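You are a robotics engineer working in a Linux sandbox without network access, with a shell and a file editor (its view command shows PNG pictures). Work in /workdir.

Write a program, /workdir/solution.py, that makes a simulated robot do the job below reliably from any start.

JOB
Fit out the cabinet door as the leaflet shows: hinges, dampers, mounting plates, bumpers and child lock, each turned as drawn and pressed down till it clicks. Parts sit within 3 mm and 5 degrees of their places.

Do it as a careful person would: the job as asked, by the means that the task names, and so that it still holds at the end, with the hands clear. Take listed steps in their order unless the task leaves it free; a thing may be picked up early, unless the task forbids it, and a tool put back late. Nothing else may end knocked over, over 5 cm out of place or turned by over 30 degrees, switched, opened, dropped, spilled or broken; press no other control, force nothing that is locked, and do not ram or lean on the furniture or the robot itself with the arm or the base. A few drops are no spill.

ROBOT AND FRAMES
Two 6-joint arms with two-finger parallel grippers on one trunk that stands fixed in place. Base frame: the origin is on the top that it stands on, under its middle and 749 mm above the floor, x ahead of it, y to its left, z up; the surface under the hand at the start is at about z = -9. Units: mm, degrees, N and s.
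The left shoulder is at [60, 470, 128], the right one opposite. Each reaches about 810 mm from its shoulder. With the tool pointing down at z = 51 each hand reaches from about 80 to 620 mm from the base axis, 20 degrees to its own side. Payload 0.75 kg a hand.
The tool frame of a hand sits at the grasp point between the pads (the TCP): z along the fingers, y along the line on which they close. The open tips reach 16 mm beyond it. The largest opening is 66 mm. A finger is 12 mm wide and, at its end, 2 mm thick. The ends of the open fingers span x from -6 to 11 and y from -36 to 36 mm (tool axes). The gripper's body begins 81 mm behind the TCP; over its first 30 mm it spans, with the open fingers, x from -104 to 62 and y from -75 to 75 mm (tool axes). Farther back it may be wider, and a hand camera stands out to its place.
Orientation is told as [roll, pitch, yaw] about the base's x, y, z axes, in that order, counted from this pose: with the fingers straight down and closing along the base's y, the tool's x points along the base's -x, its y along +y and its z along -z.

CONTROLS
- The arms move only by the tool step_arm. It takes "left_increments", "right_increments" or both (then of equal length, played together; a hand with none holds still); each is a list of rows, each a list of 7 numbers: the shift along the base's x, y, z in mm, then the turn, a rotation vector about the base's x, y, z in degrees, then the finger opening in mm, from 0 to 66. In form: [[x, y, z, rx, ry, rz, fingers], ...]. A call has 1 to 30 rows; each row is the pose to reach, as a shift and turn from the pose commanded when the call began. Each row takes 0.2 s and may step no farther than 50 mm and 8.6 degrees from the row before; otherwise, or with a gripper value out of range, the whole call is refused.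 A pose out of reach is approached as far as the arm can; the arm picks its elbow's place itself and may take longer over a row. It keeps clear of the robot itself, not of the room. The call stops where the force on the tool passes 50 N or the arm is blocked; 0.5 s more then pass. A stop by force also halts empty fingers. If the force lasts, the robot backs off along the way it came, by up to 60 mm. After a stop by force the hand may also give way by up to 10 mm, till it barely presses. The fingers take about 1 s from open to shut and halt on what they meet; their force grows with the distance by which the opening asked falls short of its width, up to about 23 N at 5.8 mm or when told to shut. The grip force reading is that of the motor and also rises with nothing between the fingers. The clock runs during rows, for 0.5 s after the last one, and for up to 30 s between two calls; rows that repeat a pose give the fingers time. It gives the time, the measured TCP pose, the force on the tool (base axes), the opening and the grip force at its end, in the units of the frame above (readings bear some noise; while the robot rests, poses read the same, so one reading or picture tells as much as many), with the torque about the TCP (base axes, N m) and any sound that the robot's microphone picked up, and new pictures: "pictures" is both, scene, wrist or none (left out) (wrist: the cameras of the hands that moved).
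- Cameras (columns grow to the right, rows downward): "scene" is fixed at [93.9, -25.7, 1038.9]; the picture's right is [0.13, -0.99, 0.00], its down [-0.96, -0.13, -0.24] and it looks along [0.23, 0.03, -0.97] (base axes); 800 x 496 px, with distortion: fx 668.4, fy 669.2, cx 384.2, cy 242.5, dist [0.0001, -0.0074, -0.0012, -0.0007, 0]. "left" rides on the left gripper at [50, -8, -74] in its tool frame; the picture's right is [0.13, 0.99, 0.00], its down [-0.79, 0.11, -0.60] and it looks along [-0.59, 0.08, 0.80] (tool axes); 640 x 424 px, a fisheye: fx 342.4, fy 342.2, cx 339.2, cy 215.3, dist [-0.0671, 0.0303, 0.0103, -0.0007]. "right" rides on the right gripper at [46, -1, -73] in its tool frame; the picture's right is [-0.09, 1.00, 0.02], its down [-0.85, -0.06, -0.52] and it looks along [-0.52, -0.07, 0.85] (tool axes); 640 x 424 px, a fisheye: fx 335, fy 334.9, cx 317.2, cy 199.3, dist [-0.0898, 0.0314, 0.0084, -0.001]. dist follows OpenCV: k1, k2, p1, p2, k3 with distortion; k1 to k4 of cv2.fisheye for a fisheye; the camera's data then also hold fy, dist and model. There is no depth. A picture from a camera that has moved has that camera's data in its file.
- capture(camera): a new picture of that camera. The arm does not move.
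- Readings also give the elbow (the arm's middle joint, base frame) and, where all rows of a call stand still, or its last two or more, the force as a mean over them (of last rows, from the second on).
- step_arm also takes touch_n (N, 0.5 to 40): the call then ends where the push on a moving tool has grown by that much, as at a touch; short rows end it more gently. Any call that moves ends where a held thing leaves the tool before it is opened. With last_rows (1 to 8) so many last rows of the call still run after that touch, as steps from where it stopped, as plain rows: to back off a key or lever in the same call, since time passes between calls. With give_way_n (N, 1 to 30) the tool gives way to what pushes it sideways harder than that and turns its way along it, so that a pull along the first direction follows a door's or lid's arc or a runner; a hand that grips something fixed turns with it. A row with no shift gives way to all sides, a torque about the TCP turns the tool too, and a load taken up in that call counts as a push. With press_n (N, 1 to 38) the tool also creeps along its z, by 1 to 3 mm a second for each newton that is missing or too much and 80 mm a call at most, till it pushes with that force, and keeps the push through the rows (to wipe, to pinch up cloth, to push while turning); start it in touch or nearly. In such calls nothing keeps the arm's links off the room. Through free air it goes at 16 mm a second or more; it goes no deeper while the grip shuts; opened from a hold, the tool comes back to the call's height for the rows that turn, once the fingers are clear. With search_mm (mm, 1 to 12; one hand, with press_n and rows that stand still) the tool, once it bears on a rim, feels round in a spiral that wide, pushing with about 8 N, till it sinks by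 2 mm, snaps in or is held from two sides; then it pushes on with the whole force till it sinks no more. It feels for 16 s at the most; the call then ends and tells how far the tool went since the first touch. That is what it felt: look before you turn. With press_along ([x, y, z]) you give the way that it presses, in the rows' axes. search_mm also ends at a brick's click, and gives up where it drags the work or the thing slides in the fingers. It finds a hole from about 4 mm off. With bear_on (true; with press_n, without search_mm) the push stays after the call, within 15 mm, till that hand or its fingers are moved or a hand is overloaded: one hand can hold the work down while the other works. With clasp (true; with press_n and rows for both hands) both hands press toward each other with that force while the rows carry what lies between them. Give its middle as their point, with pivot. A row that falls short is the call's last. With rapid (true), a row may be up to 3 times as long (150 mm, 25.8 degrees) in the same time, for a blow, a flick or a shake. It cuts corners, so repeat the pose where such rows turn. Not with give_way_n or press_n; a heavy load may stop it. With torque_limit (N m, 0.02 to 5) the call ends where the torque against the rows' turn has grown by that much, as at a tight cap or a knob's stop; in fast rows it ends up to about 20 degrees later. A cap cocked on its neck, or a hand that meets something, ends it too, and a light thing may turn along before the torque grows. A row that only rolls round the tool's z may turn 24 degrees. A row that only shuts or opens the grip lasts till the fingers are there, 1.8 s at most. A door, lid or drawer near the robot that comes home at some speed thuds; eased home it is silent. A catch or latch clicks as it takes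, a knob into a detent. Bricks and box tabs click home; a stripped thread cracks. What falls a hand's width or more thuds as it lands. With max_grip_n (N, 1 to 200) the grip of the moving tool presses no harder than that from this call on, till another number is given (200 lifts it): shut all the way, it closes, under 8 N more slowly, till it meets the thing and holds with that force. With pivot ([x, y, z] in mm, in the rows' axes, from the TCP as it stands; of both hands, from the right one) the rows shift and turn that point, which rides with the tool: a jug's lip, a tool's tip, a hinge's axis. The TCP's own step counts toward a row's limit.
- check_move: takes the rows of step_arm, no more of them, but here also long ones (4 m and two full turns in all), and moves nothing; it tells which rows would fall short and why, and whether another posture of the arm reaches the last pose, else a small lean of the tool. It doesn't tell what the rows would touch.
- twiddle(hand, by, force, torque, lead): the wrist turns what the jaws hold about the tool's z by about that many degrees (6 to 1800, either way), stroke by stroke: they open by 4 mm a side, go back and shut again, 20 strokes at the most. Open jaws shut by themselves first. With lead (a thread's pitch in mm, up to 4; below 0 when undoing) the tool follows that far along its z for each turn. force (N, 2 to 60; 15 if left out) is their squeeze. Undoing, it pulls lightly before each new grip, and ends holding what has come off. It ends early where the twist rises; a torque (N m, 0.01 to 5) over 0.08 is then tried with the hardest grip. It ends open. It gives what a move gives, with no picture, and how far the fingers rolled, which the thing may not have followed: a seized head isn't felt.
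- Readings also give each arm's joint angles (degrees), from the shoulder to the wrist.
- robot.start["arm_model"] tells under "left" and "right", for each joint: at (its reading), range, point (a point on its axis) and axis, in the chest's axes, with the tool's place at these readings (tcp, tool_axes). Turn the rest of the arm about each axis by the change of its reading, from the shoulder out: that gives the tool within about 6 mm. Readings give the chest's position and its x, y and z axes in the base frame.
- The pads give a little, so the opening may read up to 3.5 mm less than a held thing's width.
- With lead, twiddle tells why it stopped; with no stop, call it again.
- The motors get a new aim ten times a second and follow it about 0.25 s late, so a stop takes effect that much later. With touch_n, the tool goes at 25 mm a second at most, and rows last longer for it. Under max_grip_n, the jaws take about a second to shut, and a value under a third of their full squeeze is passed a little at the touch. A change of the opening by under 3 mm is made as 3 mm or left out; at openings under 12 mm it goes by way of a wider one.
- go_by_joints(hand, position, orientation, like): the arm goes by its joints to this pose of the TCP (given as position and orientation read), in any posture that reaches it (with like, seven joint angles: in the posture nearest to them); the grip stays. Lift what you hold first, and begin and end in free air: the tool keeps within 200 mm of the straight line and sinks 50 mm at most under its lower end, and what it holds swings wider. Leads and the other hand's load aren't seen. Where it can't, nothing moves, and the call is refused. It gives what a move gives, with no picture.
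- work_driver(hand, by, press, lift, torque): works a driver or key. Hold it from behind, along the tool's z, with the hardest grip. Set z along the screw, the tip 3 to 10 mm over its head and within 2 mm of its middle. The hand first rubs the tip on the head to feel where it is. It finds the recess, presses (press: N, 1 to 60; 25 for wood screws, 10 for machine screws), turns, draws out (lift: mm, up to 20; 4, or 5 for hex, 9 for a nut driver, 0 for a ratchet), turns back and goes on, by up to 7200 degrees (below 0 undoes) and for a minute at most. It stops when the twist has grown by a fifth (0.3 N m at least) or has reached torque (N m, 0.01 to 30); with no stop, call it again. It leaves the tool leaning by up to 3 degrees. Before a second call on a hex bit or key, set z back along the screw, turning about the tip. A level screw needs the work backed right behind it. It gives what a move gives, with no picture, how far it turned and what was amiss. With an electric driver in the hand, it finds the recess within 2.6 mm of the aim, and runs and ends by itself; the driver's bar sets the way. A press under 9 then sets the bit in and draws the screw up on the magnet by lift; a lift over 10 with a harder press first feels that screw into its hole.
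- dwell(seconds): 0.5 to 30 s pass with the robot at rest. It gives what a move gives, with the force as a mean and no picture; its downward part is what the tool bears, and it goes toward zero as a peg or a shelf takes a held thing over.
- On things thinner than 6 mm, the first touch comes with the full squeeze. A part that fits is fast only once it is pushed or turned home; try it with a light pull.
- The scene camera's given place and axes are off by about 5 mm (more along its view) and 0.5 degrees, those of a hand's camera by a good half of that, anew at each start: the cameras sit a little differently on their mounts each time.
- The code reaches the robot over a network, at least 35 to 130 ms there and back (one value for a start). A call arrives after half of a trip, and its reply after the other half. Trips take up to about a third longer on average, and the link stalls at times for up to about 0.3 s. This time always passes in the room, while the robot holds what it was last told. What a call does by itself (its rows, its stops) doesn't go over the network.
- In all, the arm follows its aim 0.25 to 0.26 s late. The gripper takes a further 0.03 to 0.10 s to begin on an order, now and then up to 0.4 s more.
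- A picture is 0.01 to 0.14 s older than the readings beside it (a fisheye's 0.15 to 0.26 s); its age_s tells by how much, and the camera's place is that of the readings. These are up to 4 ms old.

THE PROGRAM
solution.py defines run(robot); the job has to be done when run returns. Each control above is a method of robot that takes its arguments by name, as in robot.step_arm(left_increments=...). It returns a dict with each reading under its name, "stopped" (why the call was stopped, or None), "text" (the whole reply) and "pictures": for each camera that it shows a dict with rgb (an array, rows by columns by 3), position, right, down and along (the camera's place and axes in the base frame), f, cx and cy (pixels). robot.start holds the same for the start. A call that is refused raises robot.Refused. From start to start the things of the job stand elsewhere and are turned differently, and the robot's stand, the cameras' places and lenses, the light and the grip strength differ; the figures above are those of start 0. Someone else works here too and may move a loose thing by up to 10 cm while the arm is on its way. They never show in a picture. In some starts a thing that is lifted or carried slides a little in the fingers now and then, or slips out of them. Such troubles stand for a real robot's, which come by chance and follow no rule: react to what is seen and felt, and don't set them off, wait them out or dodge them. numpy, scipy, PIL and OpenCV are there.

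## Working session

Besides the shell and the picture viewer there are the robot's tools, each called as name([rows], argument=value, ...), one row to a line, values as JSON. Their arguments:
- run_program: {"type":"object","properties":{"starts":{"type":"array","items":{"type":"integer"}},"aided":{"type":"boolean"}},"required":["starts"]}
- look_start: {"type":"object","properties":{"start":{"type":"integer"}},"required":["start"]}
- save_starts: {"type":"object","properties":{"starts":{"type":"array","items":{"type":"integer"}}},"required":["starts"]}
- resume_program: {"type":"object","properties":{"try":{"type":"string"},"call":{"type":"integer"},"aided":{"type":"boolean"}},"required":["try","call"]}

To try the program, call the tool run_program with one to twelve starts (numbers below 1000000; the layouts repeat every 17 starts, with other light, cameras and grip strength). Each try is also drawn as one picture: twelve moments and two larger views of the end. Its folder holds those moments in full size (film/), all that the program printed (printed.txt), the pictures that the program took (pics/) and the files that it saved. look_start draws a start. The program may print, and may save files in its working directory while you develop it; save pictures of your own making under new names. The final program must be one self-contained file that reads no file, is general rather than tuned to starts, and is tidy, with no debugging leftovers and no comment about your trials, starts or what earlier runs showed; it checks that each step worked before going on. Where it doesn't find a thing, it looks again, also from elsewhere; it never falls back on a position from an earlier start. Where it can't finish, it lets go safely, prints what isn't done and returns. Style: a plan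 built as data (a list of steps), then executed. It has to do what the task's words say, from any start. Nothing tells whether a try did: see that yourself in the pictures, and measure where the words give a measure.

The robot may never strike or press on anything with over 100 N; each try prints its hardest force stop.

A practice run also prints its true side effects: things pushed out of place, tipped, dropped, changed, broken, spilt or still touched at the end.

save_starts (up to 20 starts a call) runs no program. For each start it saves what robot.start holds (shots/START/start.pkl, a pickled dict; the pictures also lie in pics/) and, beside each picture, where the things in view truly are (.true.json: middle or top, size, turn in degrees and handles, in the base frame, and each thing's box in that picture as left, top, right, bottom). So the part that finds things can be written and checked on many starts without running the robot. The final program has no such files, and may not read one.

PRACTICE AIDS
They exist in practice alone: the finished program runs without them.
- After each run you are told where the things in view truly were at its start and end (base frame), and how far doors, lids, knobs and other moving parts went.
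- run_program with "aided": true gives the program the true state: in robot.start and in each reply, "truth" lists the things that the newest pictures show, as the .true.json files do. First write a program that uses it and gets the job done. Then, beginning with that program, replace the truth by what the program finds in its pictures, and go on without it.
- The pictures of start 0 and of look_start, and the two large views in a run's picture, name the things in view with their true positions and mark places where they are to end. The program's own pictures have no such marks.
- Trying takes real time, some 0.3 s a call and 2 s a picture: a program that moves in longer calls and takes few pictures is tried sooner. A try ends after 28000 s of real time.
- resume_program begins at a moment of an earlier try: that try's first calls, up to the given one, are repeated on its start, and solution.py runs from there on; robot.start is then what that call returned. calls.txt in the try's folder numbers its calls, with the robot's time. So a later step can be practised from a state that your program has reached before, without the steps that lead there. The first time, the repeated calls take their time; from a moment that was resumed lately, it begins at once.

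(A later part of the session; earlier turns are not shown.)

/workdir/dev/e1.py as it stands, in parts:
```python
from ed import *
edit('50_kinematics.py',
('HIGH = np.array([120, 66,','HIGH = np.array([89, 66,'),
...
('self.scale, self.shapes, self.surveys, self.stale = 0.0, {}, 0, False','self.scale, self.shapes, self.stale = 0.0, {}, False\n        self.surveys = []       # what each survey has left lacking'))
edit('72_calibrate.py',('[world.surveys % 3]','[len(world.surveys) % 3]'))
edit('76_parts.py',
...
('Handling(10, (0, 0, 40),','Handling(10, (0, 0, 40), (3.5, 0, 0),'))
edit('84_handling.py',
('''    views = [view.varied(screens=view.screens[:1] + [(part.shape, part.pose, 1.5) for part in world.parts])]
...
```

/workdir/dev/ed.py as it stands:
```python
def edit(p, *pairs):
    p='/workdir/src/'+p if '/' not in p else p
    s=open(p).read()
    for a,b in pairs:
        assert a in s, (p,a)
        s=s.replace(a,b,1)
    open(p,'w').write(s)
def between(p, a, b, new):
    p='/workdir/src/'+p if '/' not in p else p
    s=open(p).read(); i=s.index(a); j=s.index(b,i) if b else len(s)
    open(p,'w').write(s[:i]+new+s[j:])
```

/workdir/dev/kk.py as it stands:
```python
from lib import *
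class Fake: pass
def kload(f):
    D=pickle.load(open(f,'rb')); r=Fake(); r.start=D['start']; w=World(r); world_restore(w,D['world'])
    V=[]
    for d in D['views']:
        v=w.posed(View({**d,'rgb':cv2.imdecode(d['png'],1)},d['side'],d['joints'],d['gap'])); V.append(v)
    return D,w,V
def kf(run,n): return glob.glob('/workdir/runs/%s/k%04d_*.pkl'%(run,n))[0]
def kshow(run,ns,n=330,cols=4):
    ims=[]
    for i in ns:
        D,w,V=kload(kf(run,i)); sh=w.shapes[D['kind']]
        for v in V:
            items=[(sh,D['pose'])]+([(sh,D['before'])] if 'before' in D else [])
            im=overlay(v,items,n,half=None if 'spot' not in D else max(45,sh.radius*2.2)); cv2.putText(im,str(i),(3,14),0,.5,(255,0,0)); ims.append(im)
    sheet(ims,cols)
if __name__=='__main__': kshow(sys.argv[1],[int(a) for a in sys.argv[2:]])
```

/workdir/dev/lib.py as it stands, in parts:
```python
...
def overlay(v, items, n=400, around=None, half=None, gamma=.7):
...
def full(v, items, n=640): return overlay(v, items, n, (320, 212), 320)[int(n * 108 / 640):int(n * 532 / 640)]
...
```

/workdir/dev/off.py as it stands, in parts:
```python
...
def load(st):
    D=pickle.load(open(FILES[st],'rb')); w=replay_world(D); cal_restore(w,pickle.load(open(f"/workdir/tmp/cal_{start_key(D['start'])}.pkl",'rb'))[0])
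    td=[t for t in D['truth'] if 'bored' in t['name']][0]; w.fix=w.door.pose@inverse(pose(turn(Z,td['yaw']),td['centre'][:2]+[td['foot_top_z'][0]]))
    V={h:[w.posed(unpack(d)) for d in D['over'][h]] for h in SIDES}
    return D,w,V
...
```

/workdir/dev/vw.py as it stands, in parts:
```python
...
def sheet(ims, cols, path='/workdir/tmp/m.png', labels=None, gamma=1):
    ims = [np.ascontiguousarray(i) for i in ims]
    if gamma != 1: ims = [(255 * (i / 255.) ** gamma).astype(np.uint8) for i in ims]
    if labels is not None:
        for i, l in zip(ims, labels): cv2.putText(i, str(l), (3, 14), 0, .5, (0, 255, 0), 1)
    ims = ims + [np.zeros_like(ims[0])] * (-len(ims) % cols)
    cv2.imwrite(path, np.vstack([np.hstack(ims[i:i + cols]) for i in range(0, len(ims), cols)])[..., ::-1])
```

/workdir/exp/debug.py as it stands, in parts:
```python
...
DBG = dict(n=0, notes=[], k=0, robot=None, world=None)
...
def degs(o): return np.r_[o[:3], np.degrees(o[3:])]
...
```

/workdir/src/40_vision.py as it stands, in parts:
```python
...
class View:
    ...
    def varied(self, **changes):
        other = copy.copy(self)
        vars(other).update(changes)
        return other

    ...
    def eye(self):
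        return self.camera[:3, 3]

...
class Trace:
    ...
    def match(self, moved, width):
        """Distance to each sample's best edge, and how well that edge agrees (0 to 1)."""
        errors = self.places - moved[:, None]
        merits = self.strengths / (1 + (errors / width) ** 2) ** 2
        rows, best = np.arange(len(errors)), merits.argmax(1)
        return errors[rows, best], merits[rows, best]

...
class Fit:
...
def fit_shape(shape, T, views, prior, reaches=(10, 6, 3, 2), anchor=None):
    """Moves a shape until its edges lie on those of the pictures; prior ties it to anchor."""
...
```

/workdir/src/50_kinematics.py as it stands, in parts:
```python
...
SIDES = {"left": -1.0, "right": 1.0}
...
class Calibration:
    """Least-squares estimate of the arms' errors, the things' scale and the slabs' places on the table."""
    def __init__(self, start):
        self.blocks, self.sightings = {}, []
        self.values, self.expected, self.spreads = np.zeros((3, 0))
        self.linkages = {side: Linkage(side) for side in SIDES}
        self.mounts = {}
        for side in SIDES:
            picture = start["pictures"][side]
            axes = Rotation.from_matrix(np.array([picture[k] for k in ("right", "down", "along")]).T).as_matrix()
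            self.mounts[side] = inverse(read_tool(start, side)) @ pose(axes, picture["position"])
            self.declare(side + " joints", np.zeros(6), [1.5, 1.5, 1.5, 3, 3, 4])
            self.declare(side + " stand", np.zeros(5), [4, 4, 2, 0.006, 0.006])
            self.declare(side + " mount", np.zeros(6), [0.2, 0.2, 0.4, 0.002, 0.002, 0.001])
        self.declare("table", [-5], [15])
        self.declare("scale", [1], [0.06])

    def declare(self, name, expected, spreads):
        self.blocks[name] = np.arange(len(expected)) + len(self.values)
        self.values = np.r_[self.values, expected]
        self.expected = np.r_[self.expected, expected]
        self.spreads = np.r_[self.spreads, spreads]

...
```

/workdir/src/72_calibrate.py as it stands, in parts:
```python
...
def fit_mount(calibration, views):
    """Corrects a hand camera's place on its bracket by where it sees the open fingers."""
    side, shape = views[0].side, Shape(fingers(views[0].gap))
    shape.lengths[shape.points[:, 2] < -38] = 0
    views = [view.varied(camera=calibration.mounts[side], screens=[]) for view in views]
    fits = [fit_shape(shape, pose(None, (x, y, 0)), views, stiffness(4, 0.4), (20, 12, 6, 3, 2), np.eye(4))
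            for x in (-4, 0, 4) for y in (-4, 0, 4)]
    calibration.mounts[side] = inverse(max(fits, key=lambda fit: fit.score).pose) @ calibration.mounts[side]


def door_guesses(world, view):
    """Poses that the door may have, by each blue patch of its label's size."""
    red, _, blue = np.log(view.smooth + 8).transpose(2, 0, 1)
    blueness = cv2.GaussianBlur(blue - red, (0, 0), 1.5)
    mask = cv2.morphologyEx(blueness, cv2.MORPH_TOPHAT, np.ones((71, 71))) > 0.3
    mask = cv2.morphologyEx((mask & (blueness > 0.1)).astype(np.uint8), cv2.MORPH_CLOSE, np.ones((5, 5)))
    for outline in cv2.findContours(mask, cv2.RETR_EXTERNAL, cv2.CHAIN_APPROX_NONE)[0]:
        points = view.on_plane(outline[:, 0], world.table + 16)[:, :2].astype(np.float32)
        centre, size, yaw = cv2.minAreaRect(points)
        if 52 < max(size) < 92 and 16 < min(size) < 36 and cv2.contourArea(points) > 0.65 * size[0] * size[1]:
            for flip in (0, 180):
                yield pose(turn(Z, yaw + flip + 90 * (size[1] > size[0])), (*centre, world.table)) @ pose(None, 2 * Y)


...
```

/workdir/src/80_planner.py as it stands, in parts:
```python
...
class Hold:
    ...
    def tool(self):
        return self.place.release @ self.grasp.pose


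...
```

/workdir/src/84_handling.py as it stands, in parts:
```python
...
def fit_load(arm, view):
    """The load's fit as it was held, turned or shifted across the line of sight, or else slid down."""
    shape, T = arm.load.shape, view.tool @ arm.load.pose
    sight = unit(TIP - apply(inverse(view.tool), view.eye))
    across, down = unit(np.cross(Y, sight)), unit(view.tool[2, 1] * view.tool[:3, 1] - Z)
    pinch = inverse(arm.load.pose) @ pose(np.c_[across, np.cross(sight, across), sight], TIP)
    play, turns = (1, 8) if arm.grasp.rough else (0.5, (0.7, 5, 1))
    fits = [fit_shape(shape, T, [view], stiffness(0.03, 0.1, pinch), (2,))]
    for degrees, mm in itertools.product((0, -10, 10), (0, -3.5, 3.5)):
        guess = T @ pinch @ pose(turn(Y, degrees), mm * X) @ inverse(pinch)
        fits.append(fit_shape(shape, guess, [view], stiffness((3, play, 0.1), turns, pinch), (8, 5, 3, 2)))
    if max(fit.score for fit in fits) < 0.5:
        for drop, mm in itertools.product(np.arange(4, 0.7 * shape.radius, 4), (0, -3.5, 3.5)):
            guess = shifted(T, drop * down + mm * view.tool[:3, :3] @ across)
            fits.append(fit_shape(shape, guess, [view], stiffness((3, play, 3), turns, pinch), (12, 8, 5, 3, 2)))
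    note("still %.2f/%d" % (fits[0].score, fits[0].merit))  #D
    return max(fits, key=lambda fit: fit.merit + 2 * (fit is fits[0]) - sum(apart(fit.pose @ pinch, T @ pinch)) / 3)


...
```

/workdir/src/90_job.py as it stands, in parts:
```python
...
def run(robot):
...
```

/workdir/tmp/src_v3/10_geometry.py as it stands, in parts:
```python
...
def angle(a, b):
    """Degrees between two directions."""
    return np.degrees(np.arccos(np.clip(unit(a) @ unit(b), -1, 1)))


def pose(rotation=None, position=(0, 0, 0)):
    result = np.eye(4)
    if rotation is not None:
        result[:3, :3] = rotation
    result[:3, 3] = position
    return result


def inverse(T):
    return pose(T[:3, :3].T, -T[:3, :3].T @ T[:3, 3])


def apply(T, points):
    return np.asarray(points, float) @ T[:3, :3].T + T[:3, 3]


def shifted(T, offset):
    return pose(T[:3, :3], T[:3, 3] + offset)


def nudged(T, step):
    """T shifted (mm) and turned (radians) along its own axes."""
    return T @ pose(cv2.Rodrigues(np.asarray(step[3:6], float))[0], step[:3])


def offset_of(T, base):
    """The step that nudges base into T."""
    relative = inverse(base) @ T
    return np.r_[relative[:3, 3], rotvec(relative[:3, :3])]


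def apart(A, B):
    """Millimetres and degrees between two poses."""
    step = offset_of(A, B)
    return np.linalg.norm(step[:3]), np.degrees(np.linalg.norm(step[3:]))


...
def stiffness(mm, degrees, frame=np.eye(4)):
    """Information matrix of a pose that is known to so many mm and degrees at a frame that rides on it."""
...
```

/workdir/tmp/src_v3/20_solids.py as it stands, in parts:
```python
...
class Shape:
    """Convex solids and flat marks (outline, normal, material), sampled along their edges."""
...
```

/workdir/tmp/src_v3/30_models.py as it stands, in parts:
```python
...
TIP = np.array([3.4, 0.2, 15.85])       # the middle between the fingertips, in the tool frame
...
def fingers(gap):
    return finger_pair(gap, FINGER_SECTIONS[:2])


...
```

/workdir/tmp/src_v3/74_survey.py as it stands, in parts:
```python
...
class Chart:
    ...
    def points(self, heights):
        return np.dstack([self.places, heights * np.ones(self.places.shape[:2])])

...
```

View /workdir/tmp/m.png

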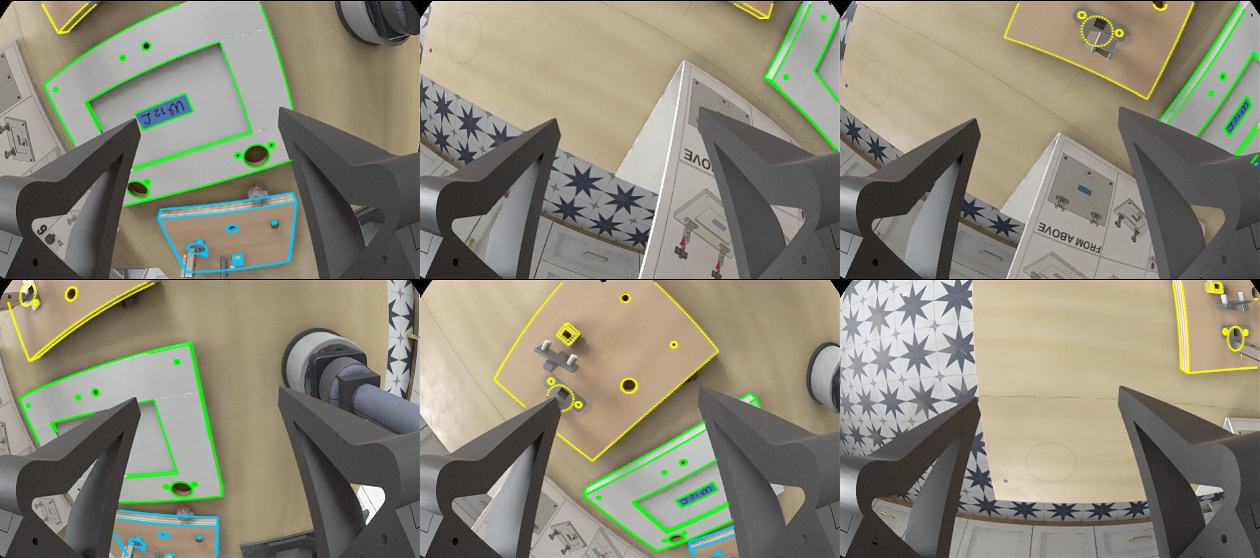

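```bash
cd /workdir/dev && export OMP_NUM_THREADS=1 OPENBLAS_NUM_THREADS=1 && cat > m7.py <<'E'
from kk import *
ims=[]
for f in sorted(glob.glob('/workdir/runs/0[12][891]_*/k01[3-5]*_survey.pkl')):
    D,w,V=kload(f); c0=Calibration(D['start']); line=f.split('start')[1][:3]
    for s in SIDES:
        vs=[v for v in V if v.side==s][:8]; M=w.calibration.mounts[s]
        shape=Shape(fingers(vs[0].gap)); shape.lengths[shape.points[:, 2] < -38] = 0
        fit=fit_shape(shape,np.eye(4),[v.varied(camera=M,screens=[]) for v in vs],stiffness(.01,.01),(2,))
        line+=' | %s %.2f %s %s'%(s[0],fit.score,degs(offset_of(M@inverse(c0.mounts[s]),np.eye(4))).round(1),w.calibration[s+' mount'][:3].round(1))
        if '139' in f: ims.append(full(vs[1].varied(camera=M,screens=[]),[(shape,np.eye(4))]))
    print(line)
sheet(ims,2)
E
python3 m7.py | sed 's/  */ /g; s/\[ /[/g'
```

```text
104 | l 0.81 [3.1 0. 0.4 0. -0.1 0.1] [-0. 0.1 -0.3] | r 0.86 [3.2 0.6 -0.4 -0.1 0.2 0.3] [-0. 0. -0.2]
106 | l 0.84 [1.1 -0.3 -0.7 -0. -0.2 -0.1] [0. 0. 0.2] | r 0.86 [-0.9 1.3 3.3 -0. -0. -0. ] [-0. 0. 0.]
113 | l 0.83 [-0.2 2.8 -0.7 -0.2 -0.1 -0.1] [-0.1 0.1 0.2] | r 0.85 [-0.6 -3.4 1.8 -0. 0. -0.2] [0. -0. -0.1]
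122 | l 0.84 [-1. 1. 0.8 -0.2 -0.2 -0.3] [-0. 0.1 0.1] | r 0.87 [0.5 2.9 0.9 0.3 0. 0.2] [0. -0. -0.1]
126 | l 0.84 [1.8 1.9 -0.7 0.2 -0.2 0. ] [-0.2 -0. -0. ] | r 0.87 [-0.3 -1.1 -1.1 0.1 -0.4 0.2] [-0.2 0.1 0.2]
127 | l 0.86 [-3.3 3.2 5.8 -0.1 -0.3 -0.1] [-0.1 0.1 -0.2] | r 0.84 [-0.3 2.1 0.1 0.1 -0.1 -0.2] [0.1 0. -0.2]
131 | l 0.83 [1.9 -0.7 -4.7 -0.2 -0.1 -0.3] [-0. -0. 0.] | r 0.84 [0.9 1.3 2.6 -0.1 0.1 0.1] [0. 0.1 0.1]
134 | l 0.83 [0.1 -1. -1. 0.3 -0.2 -0.1] [-0.2 -0. 0.2] | r 0.86 [-0.4 -0.8 -4. -0.1 -0.3 -0. ] [-0.1 0.1 0.2]
135 | l 0.86 [-2.4 -0. 3.3 -0.3 -0.1 -0.1] [0. -0. 0.1] | r 0.85 [-0.2 1.9 -2.1 -0.2 0.1 0.2] [0.1 -0. -0. ]
137 | l 0.87 [-2.5 2.2 3. -0.3 0.1 -0.1] [0. -0.1 0.2] | r 0.86 [-2.5 -1.1 3.4 -0.2 0.1 -0.1] [0.1 0.1 -0. ]
133 | l 0.85 [-0.6 -1.2 1.6 -0.1 -0.4 -0.3] [-0. 0. 0.1] | r 0.85 [-4.3 1.8 5.7 0.2 0. -0.1] [0. 0. -0.4]
138 | l 0.86 [-2.4 1.5 -3.3 -0.4 0.3 -0. ] [-0.1 0.1 0.1] | r 0.87 [-0.7 -0.9 1.7 0. -0.4 0.1] [-0.1 -0. -0.1]
139 | l 0.83 [-1.1 0.8 -1.8 -0. -0.2 0. ] [-0. -0. 0.3] | r 0.69 [4.2 -4.5 1.7 -0.6 -0.1 -1.6] [1.5 1.5 -2.9]
147 | l 0.83 [-0.2 1.1 -4.7 -0.1 0.2 -0.4] [-0.1 0.1 0. ] | r 0.87 [2.6 2.1 0.9 0.1 -0.3 -0. ] [-0. 0. 0.2]
148 | l 0.83 [0.3 -2.3 -4.2 0.2 0.1 -0.3] [-0. -0.1 0. ] | r 0.87 [-0.3 -1.7 4.6 -0.1 -0. 0. ] [-0. 0.1 0.2]
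151 | l 0.84 [-3.6 -2.5 -1.8 -0.3 -0.1 0.1] [0.1 -0.1 -0. ] | r 0.86 [-2.4 0.3 -0.8 0.2 -0. -0. ] [-0. 0. -0.1]
152 | l 0.83 [1.3 4.1 -1.9 -0.4 0. -0.1] [-0.2 0. 0.1] | r 0.82 [-1.3 -0.6 1.1 0.3 -0.4 -0. ] [-0. -0. -0.2]
154 | l 0.84 [1.3 -3. 1. 0.1 -0.2 -0. ] [0.1 -0.1 -0. ] | r 0.87 [-1.9 -1.6 8.9 -0.2 0.1 -0. ] [0. -0. 0.1]
```

View /workdir/tmp/m.png

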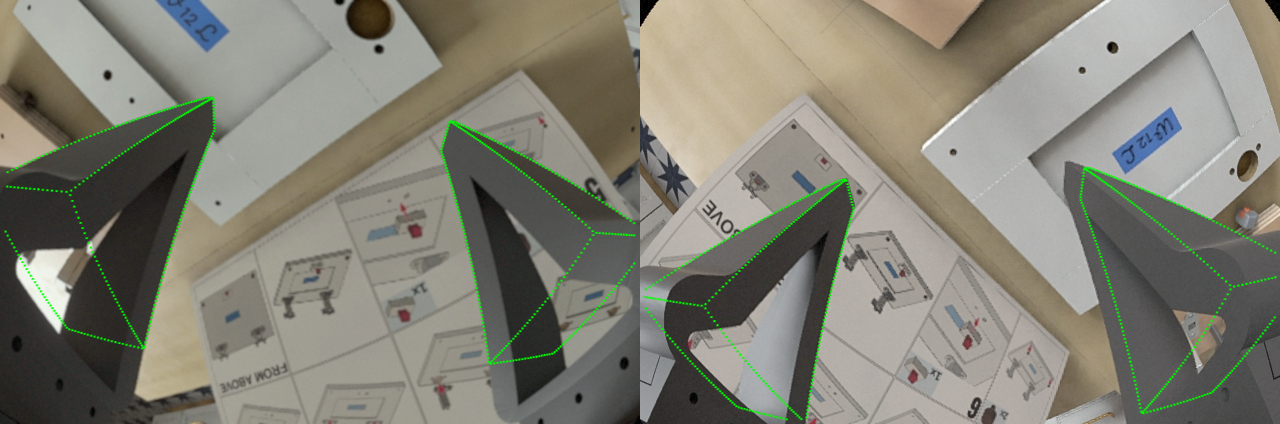

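```bash
cd /workdir/dev && export OMP_NUM_THREADS=1 OPENBLAS_NUM_THREADS=1 && python3 - <<'E'
from ed import *
edit('50_kinematics.py',
('''        self.mounts = {}
''','''        self.brackets = {}      # the cameras' given places in the tool frame
'''),
('            self.mounts[side] = inverse(read_tool','            self.brackets[side] = inverse(read_tool'),
('''        self.declare("table"''','''        self.mounts = dict(self.brackets)
        self.declare("table"'''))
between('72_calibrate.py','    views = [view.varied(camera=calibration.mounts','def door_guesses','''    views = [view.varied(camera=calibration.brackets[side], screens=[]) for view in views]
    fits = [fit_shape(shape, pose(None, shift), views, stiffness(5, 0.3), (20, 12, 6, 3, 2), np.eye(4))
            for shift in itertools.product((-5, 0, 5), (-5, 0, 5), (-10, -5, 0, 5, 10))]
    calibration.mounts[side] = inverse(max(fits, key=lambda fit: fit.score).pose) @ calibration.brackets[side]


''')
E
cat > m8.py <<'E'
from kk import *
rng=np.random.default_rng(0)
for f in sorted(glob.glob('/workdir/runs/021_*/k01[3-5]*_survey.pkl'))[1:4]:
    D,w,V=kload(f); line=f.split('start')[1][:3]
    for s in SIDES:
        vs=[v for v in V if v.side==s][:8]; c=Calibration(D['start']); t=time.time(); fit_mount(c,vs); M=c.mounts[s]
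        line+=' | %s %.0fs %s'%(s[0],time.time()-t,degs(offset_of(M@inverse(c.brackets[s]),np.eye(4))).round(1))
        for i in range(8):
            c.brackets[s]=nudged(M,rng.normal(size=6)*[4,4,7,.005,.005,.005]); fit_mount(c,vs[:1+i%2]); line+=' %.1f'%apart(c.mounts[s],M)[0]
    print(line)
E
python3 m8.py | sed 's/  */ /g; s/\[ /[/g'
```

```text
138 | l 5s [-2.4 1.5 -3.4 -0.4 0.2 -0.1] 0.0 0.0 11.9 0.0 0.0 0.0 0.1 0.0 | r 5s [-0.7 -0.9 1.7 0. -0.4 0.1] 0.1 0.0 0.1 0.0 0.1 0.0 0.1 0.0
139 | l 5s [-1.1 0.8 -1.8 -0. -0.2 0. ] 0.1 0.1 0.0 0.0 0.0 0.1 0.1 0.0 | r 5s [7.3 -0.9 -6.9 -0. -0. 0.3] 0.1 0.0 0.1 0.0 0.1 0.1 0.1 0.1
147 | l 5s [-0.2 1.1 -4.7 -0.1 0.2 -0.4] 0.1 0.1 0.0 0.0 0.1 0.0 0.2 0.2 | r 5s [2.6 2.2 0.9 0.1 -0.3 -0. ] 0.2 0.1 0.1 0.0 0.1 0.0 0.1 0.0
```

```bash
cd /workdir/dev && export OMP_NUM_THREADS=1 OPENBLAS_NUM_THREADS=1 && cat > p7.py <<'E'
from kk import *
import re
for d in sorted(glob.glob('/workdir/runs/0[12][0-9]_*/log.txt')):
    L=open(d).read().splitlines(); on=False; run=d.split('/')[3]; R=None; out=''
    for l in L:
        if '=====' in l:
            if out: print(run[-3:],out)
            on='plate' in l; out=''
        elif on and re.match(r'\s*\d+\s+\d+\s+(gauge|tap|down)',l):
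            n=int(l.split()[1]); k=l.split()[2]
            if k=='gauge':
                f=[f for f in sorted(glob.glob('/workdir/runs/%s/k*_load.pkl'%run)) if int(f.split('/k')[1][:4])<n][-1]
                S=pickle.load(open(f,'rb'))['world']; R=[T for kk,T in S['slabs'].values() if kk=='door'][0][:3,:3]
            v=[np.array(x.split(),float) for x in re.findall(r'\[([^\]]*)\]',l)]
            o=v[1 if k=='tap' else 0]@R
            out+=' %s(%.1f,%.1f,%.1f)'%(k[0],*o)
        elif on and 'TROUBLE' in l: out+=' !'+l.split('TROUBLE')[1][10:28]
E
python3 p7.py
```

```text
122  g(1.3,1.9,3.5) t(0.3,0.0,-5.3) d(-0.6,-0.9,1.5)
122  g(0.8,-0.9,-1.1) t(-0.7,0.2,-5.1) d(0.2,1.6,1.7)
126  g(0.9,0.4,0.0) t(-0.2,0.8,-5.0) d(-0.8,0.6,1.8)
126  g(0.5,2.7,0.4) t(-0.2,0.0,-4.8) d(-0.5,-0.5,2.0)
127  g(-1.7,-0.3,5.0) t(0.9,-0.4,-2.8) d(0.6,1.2,1.2)
127  g(-0.5,-0.5,-0.5) t(0.1,-0.6,-7.4) d(-0.0,-0.6,1.8)
131  g(-0.1,0.0,-0.6) t(2.0,1.2,-0.1) t(-0.2,0.2,-2.9) d(-0.1,0.0,1.6)
131  g(-1.4,1.7,-0.5) t(-0.6,-0.1,-4.1) d(-0.8,0.5,4.1)
133  g(2.1,-2.0,5.0) t(-0.5,-3.2,-0.7) t(1.9,-1.7,-0.8) t(-0.5,-0.3,-4.2) d(1.2,0.1,0.9) ! is not where it w d(0.6,-0.2,-0.4) g(0.0,-0.1,0.4) t(0.7,-0.2,-0.4) t(0.2,-0.3,-0.4) t(-0.1,-0.7,-0.3) t(0.1,-0.2,-0.4) t(-1.2,0.0,-0.6) t(-0.6,0.5,-0.6) t(1.7,1.9,-4.2) d(0.6,2.2,1.3)
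133  g(0.6,1.3,-1.0) t(-0.3,1.0,-3.0) d(-0.6,0.9,2.8)
138  g(-0.5,-1.9,0.2) t(0.0,0.9,-5.2) d(-0.2,1.9,1.4)
138  g(-0.6,-0.7,0.5) t(0.2,-0.1,-4.1) d(0.6,-0.1,1.5)
147  g(0.7,1.3,-0.4) t(-1.3,-0.2,-4.4) d(-0.6,0.1,1.4)
147  g(-0.8,0.4,1.5) t(0.6,0.3,-5.0) d(-0.2,0.3,1.6)
148  g(0.4,-0.3,0.5) t(-0.9,1.4,-2.9) d(-1.6,1.9,1.5)
148  g(-1.3,1.4,-0.1) t(-0.4,0.7,-1.8) d(-0.3,-0.2,1.6)
151  g(1.4,0.5,0.4) t(0.8,-0.5,-1.0) t(0.1,-0.2,1.7) t(-0.2,-0.2,-2.8) d(-0.7,-0.8,1.7)
151  g(-0.4,0.2,-0.3) t(0.1,0.6,-2.9) d(-0.0,-0.1,1.3)
152  g(-2.6,-0.2,1.2) t(0.1,0.2,-4.8) d(0.3,0.5,2.6)
152  g(-0.3,-1.1,1.5) t(-1.9,0.8,-4.1) d(-0.6,1.1,1.4)
154  g(0.1,-1.1,0.1) t(-0.2,1.3,-6.5) d(0.5,4.3,0.3) ! is not where it w d(0.0,0.6,0.0) g(0.4,1.6,-0.0) t(0.5,-0.5,-5.2) d(0.7,-0.1,2.8)
154  g(-0.6,-0.4,2.7) t(-0.1,-0.2,-4.1) d(0.4,-0.5,-1.2)
```

```bash
cd /workdir/dev && export OMP_NUM_THREADS=1 OPENBLAS_NUM_THREADS=1 && python3 - <<'E'
from ed import *
between('72_calibrate.py','    fits = [fit_shape(shape, pose(None, shift)','def door_guesses','''    best = Fit(np.eye(4))
    for spacing in (5, 8):
        for shift in itertools.product(range(-1, 2), range(-1, 2), range(-2, 3)):
            fit = fit_shape(shape, pose(None, np.multiply(shift, spacing)), views, stiffness(5, 0.3), (20, 12, 6, 3, 2), np.eye(4))
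            best = max(best, fit, key=lambda fit: fit.score)
        if best.score > 0.78:
            break
    calibration.mounts[side] = inverse(best.pose) @ calibration.brackets[side]


''')
edit('84_handling.py',
('''    if max(fit.score for fit in fits) < 0.5:
        for drop, mm in itertools.product(np.arange(4, 0.7 * shape.radius, 4), (0, -3.5, 3.5)):
            guess = shifted(T, drop * down + mm * view.tool[:3, :3] @ across)
            fits.append(fit_shape(shape, guess, [view], stiffness((3, play, 3), turns, pinch), (12, 8, 5, 3, 2)))
''','''    if fits[0].score < max(0.5, 0.8 * max(fit.score for fit in fits)):
        slack = stiffness((3, play, 3), np.maximum(turns, 2.5), pinch)
        for drop, mm in itertools.product(np.arange(0, 0.7 * shape.radius, 4), (0, -3.5, 3.5)):
            guess = shifted(T, drop * down + mm * view.tool[:3, :3] @ across)
            fits.append(fit_shape(shape, guess, [view], slack, (12, 8, 5, 3, 2)))
'''))
E
python3 - <<'E'
from kk import *
ims=[]
for run,n in (('021_start133',676),('021_start133',680),('021_start133',684)):
    D,w,V=kload(kf(run,n)); a=[a for a in w.arms if a.load][0]; v=V[0]; fit=fit_load(a,v); tip=pose(None,TIP)
    print(DBG['notes'],fit.score,fit.merit,degs(offset_of(inverse(fit.pose) @ v.tool @ tip, inverse(a.load.pose) @ tip)),[(t['centre'],t['tilt']) for t in D['truth'] if 'plate' in t['name']],apply(D['before'],a.load.shape.centre),angle(fit.pose[:3,2],Z))
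    ims.append(overlay(v,[(a.load.shape,fit.pose),(a.load.shape,D['before'])],420))
sheet(ims,3)
E
```

```text
['still 0.60/14'] 0.6732351397513324 18.11893870169319 [ 0.52  0.04 -0.49  0.15 -0.54 -0.24] [([299.0, 331.0, 85.0], 1), ([309.0, -275.0, 49.0], 0)] [295.06 332.53  85.23] 1.0438214819149811
['still 0.60/14', 'still 0.43/4'] 0.7394014271276289 21.59249202602314 [ 1.34 -0.44 -6.7  -2.1  -1.35 -0.66] [([226.0, 175.0, 142.0], 2), ([309.0, -275.0, 49.0], 0)] [222.71 175.52 147.45] 2.461152227267967
['still 0.60/14', 'still 0.43/4', 'still 0.60/16'] 0.6031317655506034 16.979836435392976 [ 0.   -0.   -0.   -0.01  0.01  0.02] [([226.0, 177.0, 125.0], 6), ([309.0, -275.0, 49.0], 0)] [221.8  176.67 130.1 ] 0.45586517762598905
```

View /workdir/tmp/m.png

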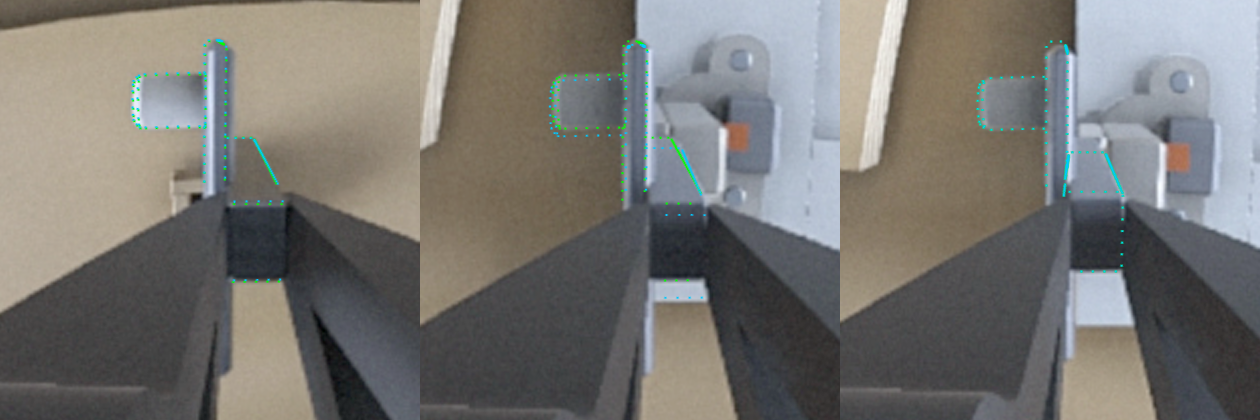

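```bash
cd /workdir && wc -l src/* && cat build.sh && cat src/84_handling.py
```

```text
    86 src/10_geometry.py
   175 src/20_solids.py
   148 src/30_models.py
   159 src/40_vision.py
   161 src/50_kinematics.py
   153 src/60_arm.py
   206 src/70_world.py
   126 src/72_calibrate.py
   115 src/74_survey.py
   261 src/76_parts.py
   294 src/80_planner.py
   217 src/84_handling.py
   176 src/90_job.py
  2277 total
#!/bin/bash
# build.sh        -> final (lines ending in #D stripped);  build.sh dev -> with debug lines
cd /workdir
if [ -n "$1" ]; then cat src/*.py exp/debug.py > solution.py; else cat src/*.py | grep -v '#D$' > solution.py; fi
python3 -c "exec(open('/workdir/solution.py').read())" && wc -l solution.py
# ---------------------------------------------------------------- taking, setting down and pressing parts

def check_grip(arm):
    if arm.gap < max(arm.grasp.width * (0.5 if arm.grasp.rough else 0.9) - 2.5, 1.5):
        kind, arm.load = arm.load.kind, None
        raise Trouble(f"the {kind} has slipped out of the {arm.side} hand")


def fit_load(arm, view):
    """The load's fit as it was held, turned or shifted across the line of sight, or else slid down."""
    shape, T = arm.load.shape, view.tool @ arm.load.pose
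    sight = unit(TIP - apply(inverse(view.tool), view.eye))
    across, down = unit(np.cross(Y, sight)), unit(view.tool[2, 1] * view.tool[:3, 1] - Z)
    pinch = inverse(arm.load.pose) @ pose(np.c_[across, np.cross(sight, across), sight], TIP)
    play, turns = (1, 8) if arm.grasp.rough else (0.5, (0.7, 5, 1))
    fits = [fit_shape(shape, T, [view], stiffness(0.03, 0.1, pinch), (2,))]
    for degrees, mm in itertools.product((0, -10, 10), (0, -3.5, 3.5)):
        guess = T @ pinch @ pose(turn(Y, degrees), mm * X) @ inverse(pinch)
        fits.append(fit_shape(shape, guess, [view], stiffness((3, play, 0.1), turns, pinch), (8, 5, 3, 2)))
    if fits[0].score < max(0.5, 0.8 * max(fit.score for fit in fits)):
        slack = stiffness((3, play, 3), np.maximum(turns, 2.5), pinch)
        for drop, mm in itertools.product(np.arange(0, 0.7 * shape.radius, 4), (0, -3.5, 3.5)):
            guess = shifted(T, drop * down + mm * view.tool[:3, :3] @ across)
            fits.append(fit_shape(shape, guess, [view], slack, (12, 8, 5, 3, 2)))
    note("still %.2f/%d" % (fits[0].score, fits[0].merit))  #D
    return max(fits, key=lambda fit: fit.merit + 2 * (fit is fits[0]) - sum(apart(fit.pose @ pinch, T @ pinch)) / 3)


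def check_load(world, arm, view):
    """Checks that the load is still there and, if it shows well enough, how it sits between the fingers."""
    check_grip(arm)
    load, bare = arm.load, view.varied(screens=view.screens[:1])
    view = bare.varied(screens=bare.screens + [(part.shape, part.pose, 1.5) for part in world.parts])
    whole, shown = (Trace(load.shape, view.tool @ load.pose, each, 0).weights.sum() for each in (bare, view))
    if shown < max(23, 0.85 * whole):
        say("load hidden", round(shown), round(whole))  #D
        return
    fit, tip = fit_load(arm, view), pose(None, TIP)
    slip = apart(inverse(fit.pose) @ view.tool @ tip, inverse(load.pose) @ tip)
    say("load", "%.2f/%d" % (fit.score, fit.merit), degs(offset_of(inverse(fit.pose) @ view.tool @ tip, inverse(load.pose) @ tip)) if sum(slip) > .3 else "", "gap", arm.gap)  #D
    keep("load", [view], world, kind=load.kind, pose=fit.pose, before=view.tool @ load.pose)  #D
    if fit.merit > 0:
        load.pose = inverse(view.tool) @ fit.pose
        if np.greater(slip, (4, 6)).any():
            raise Trouble(f"the {load.kind} has slid in the fingers")
    elif not arm.grasp.rough and fit.evidence < 0:
        arm.grasp.rough = True
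        raise Trouble(f"the {load.kind} sits askew in the fingers")


def approach(world, arm, aim):
    """Brings the tool to the pose that aim() gives, checking from above and from there that all is as it was."""
    for height in (world.CRUISE, 0):
        q = world.aloft(arm, arm.solve(aim()), height)
        if not height or arm.pose_at(q)[2, 3] > aim()[2, 3] + 15:
            world.travel(arm, q)
            view = world.look(arm)
            watch(world, [view])
            if arm.load:
                check_load(world, arm, view)
    return view


def withdraw(arm, opening):
    arm.grip(opening)
    arm.slide(backed(arm.tool, RETREAT), 8)


def pick(world, hold, part):
    """Takes a part and lifts it clear."""
    arm, grasp = hold.arm, replace(hold.grasp, pose=inverse(part.pose) @ hold.tool)
    arm.opening = hold.opening
    view = approach(world, arm, lambda: backed(part.pose @ grasp.pose, RETREAT))
    upright = pose(part.pose[:3, :3].T, part.shape.centre)
    fit = fit_shape(part.shape, part.pose, [world.screened(view, part)], stiffness((0.5, 0.5, 0.05), (0.3, 0.3, 1), upright), (5, 3, 2))
    say("pick", "%.2f/%d" % (fit.score, fit.merit), degs(offset_of(fit.pose @ upright, part.pose @ upright)))  #D
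    keep("pick", [view], world, kind=part.kind, pose=fit.pose)  #D
    if fit.merit < -4:
        raise Trouble(f"the {part.kind} has been moved")
    if fit.merit > 3:
        part.pose = fit.pose
    arm.creep(backed(part.pose @ grasp.pose, distance) for distance in (26, 21, 16, 11, 7, 3.5, 0))
    say("  at", degs(offset_of(arm.tool @ pose(None, TIP), part.pose @ grasp.pose @ pose(None, TIP))), arm.force)  #D
    arm.grip(0)
    say("  shut", degs(offset_of(arm.tool @ pose(None, TIP), part.pose @ grasp.pose @ pose(None, TIP))), arm.force, "gap %.1f/%.1f" % (arm.gap, grasp.width))  #D
    world.parts.remove(part)
    if arm.gap < 1.5:
        world.searched.append(part.centre)
        withdraw(arm, hold.opening)
        raise Trouble(f"the fingers missed the {part.kind}")
    miss = offset_of(arm.tool, part.pose @ grasp.pose) * [1, 0, 1, 0, 1, 0]
    arm.load = Thing(part.kind, part.shape, inverse(nudged(grasp.pose, miss)))
    arm.grasp = replace(grasp, width=arm.gap + 1, rough=grasp.rough or not -4 < arm.gap - grasp.width < 2)
    arm.slide(shifted(arm.tool, 35 * Z), 5)


def load_offset(arm, goal):
    return (arm.tool @ arm.load.pose - goal)[:3, 3]


def over(arm, goal, height):
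    """The tool's pose with the load that high over a goal."""
    return shifted(goal, height * Z) @ inverse(arm.load.pose)


def beside(arm, goal):
    """The load's pose next to a goal in a hole."""
    return goal @ pose(None, HANDLING[arm.load.kind].aside)


def touch_down(arm, goal, heights):
    """Lowers the load through these heights over a goal till something bears it; returns the height that it has then."""
    for height in heights:
        arm.push(over(arm, goal, height))
        if load_offset(arm, goal)[2] > height + 2.8:
            break
    return load_offset(arm, goal)[2]


def gauge(world, arm, mouth, depth):
    """Touches the load down beside its hole, which tells how far along the line of sight it sits."""
    rim = beside(arm, mouth)
    arm.creep(over(arm, rim, height) for height in (14, 10, 7, 4))
    height = touch_down(arm, rim, np.arange(1.5, -10, -2))
    sight = unit(mouth[:3, 3] - depth * Z - apply(arm.tool, world.calibration.mount(arm.side)[:3, 3]))
    say("  gauge", load_offset(arm, rim), "sight %.2f" % sight[2], arm.force)  #D
    arm.slide(shifted(arm.tool, 10 * Z))
    if abs(height) > 7:
        arm.grasp.rough = True
        raise Trouble(f"the {arm.load.kind} does not meet the rim of its hole")
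    arm.load.pose = shifted(arm.load.pose, -height * (sight / min(sight[2], -0.5) * [1, 1, 0] + Z) @ arm.tool[:3, :3])
    arm.slide(over(arm, mouth, 10), 3)


def drive(arm, goal, depth):
    """Pushes the load, which has entered its hole, as far as it goes gently; returns whether that is far enough."""
    force, clicks, height = 2, arm.clicks, load_offset(arm, goal)[2]
    while force < (11 if height < depth - 3 else 7) and arm.clicks == clicks and height > 2.2:
        arm.push(over(arm, goal, max(height - depth / 5, 0)), force, arm.load.pose[:3, 3])
        before, height = height, load_offset(arm, goal)[2]
        force += 4 * (before - height < 1)
        note("%d:%.1f" % (force, height))  #D
    astray = np.linalg.norm(load_offset(arm, goal)[:2])
    return arm.clicks > clicks or height > -2.5 and height + astray < 3 + depth / 4


def insert(world, arm, goal, depth):
    """Taps the load down wherever its hole is likeliest to be, until it goes in."""
    mouth = shifted(goal, depth * Z)
    gauge(world, arm, mouth, depth)
    offsets = np.array([(x, y, 0) for x in np.arange(-4, 4.1, 0.25) for y in np.arange(-4, 4.1, 0.25)])
    odds = (1 + (offsets ** 2).sum(1) / 2) ** -2.5

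    def catch(offset):
        return 0.9 * np.exp(-(np.linalg.norm((offsets - offset)[:, :2], axis=1) / 0.85) ** 4)

    for _ in range(12):
        offset = max(offsets, key=lambda offset: odds @ catch(offset))
        aim = shifted(mouth, offset)
        arm.creep(over(arm, aim, height) for height in (7.5, 5, 3, 1.2))
        height = touch_down(arm, aim, (-1.5, -4.5))
        odds *= 1 - catch(load_offset(arm, mouth))
        say("  tap", offset[:2], load_offset(arm, mouth), degs(offset_of(arm.tool @ arm.load.pose, mouth))[3:], arm.force)  #D
        sunk = height < -1.2
        if sunk and drive(arm, shifted(goal, load_offset(arm, goal) * [1, 1, 0]), depth):
            return
        arm.slide(shifted(arm.tool, (10 + 6 * sunk - load_offset(arm, mouth)[2]) * Z), 6)
        check_grip(arm)
        if sunk:
            check_load(world, arm, world.look(arm))
    raise Trouble(f"the {arm.load.kind} does not go in")


def set_down(world, hold):
    """Puts the load in its place and lets go of it."""
    arm, place, clicks = hold.arm, hold.place, hold.arm.clicks
    goal = place.tracker()
    approach(world, arm, lambda: over(arm, beside(arm, goal()) if place.depth else goal(), place.depth + 18))
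    if place.depth:
        insert(world, arm, goal(), place.depth)
    else:
        arm.creep(over(arm, goal(), height) for height in (13, 9, 5))
        touch_down(arm, goal(), np.arange(2, -40, -2))
    say("  down", load_offset(arm, goal()), arm.force, "clicks", arm.clicks - clicks)  #D
    arm.push(arm.tool)
    home = place.final and arm.clicks > clicks
    world.parts.append(Thing(arm.load.kind, arm.load.shape, goal() if home else arm.tool @ arm.load.pose, home))
    arm.load = None
    withdraw(arm, hold.opening)


def press(world, hold, part):
    """Presses a part down with the shut fingertips, ever harder, till it clicks or proves to be home already."""
    arm, seat, clicks = hold.arm, hold.place.tracker(), hold.arm.clicks
    arm.opening = 0.0
    approach(world, arm, lambda: shifted(seat(), 25 * Z) @ hold.grasp.pose)
    home, proud = seat() @ hold.grasp.pose, np.clip(part.pose[2, 3] - seat()[2, 3], 1, None)
    arm.creep(shifted(home, (proud + height) * Z) for height in (15, 11, 7, 4, 1.5))
    part.presses += 1
    landing, relief = arm.tool[:3, 3], np.zeros(3)
    for force in np.minimum(range(2, 62, 4), 46):
        arm.push(shifted(home, relief + proud * Z), force)
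        proud = min(proud, arm.tool[2, 3] - home[2, 3])
        landing = arm.tool[:3, 3] if force < 8 else landing
        relief += np.clip(landing - arm.tool[:3, 3], -1.5, 1.5) * [1, 1, 0]
        note("%d:%.1f" % (force, arm.tool[2, 3] - home[2, 3]) + "(%.1f,%.1f)" % tuple((arm.tool[:3, 3] - landing)[:2]) * int(force > 20))  #D
        if arm.clicks > clicks or proud < -3 or np.linalg.norm(arm.force) > 44:
            break
    part.clicked = arm.clicks > clicks or part.presses > 1 and -1.5 < proud < 0.3
    say("press", arm.side, "tilt %d" % angle(home[:3, 2], -Z), (arm.tool - home)[:3, 3], arm.force, "clicks", arm.clicks - clicks)  #D
    part.pose = seat() if part.clicked else part.pose
    arm.push(shifted(home, max(proud, 0) * Z))
    arm.slide(shifted(home, 25 * Z), 8)
    if not part.clicked:
        raise Trouble(f"the {part.kind} does not click")
```

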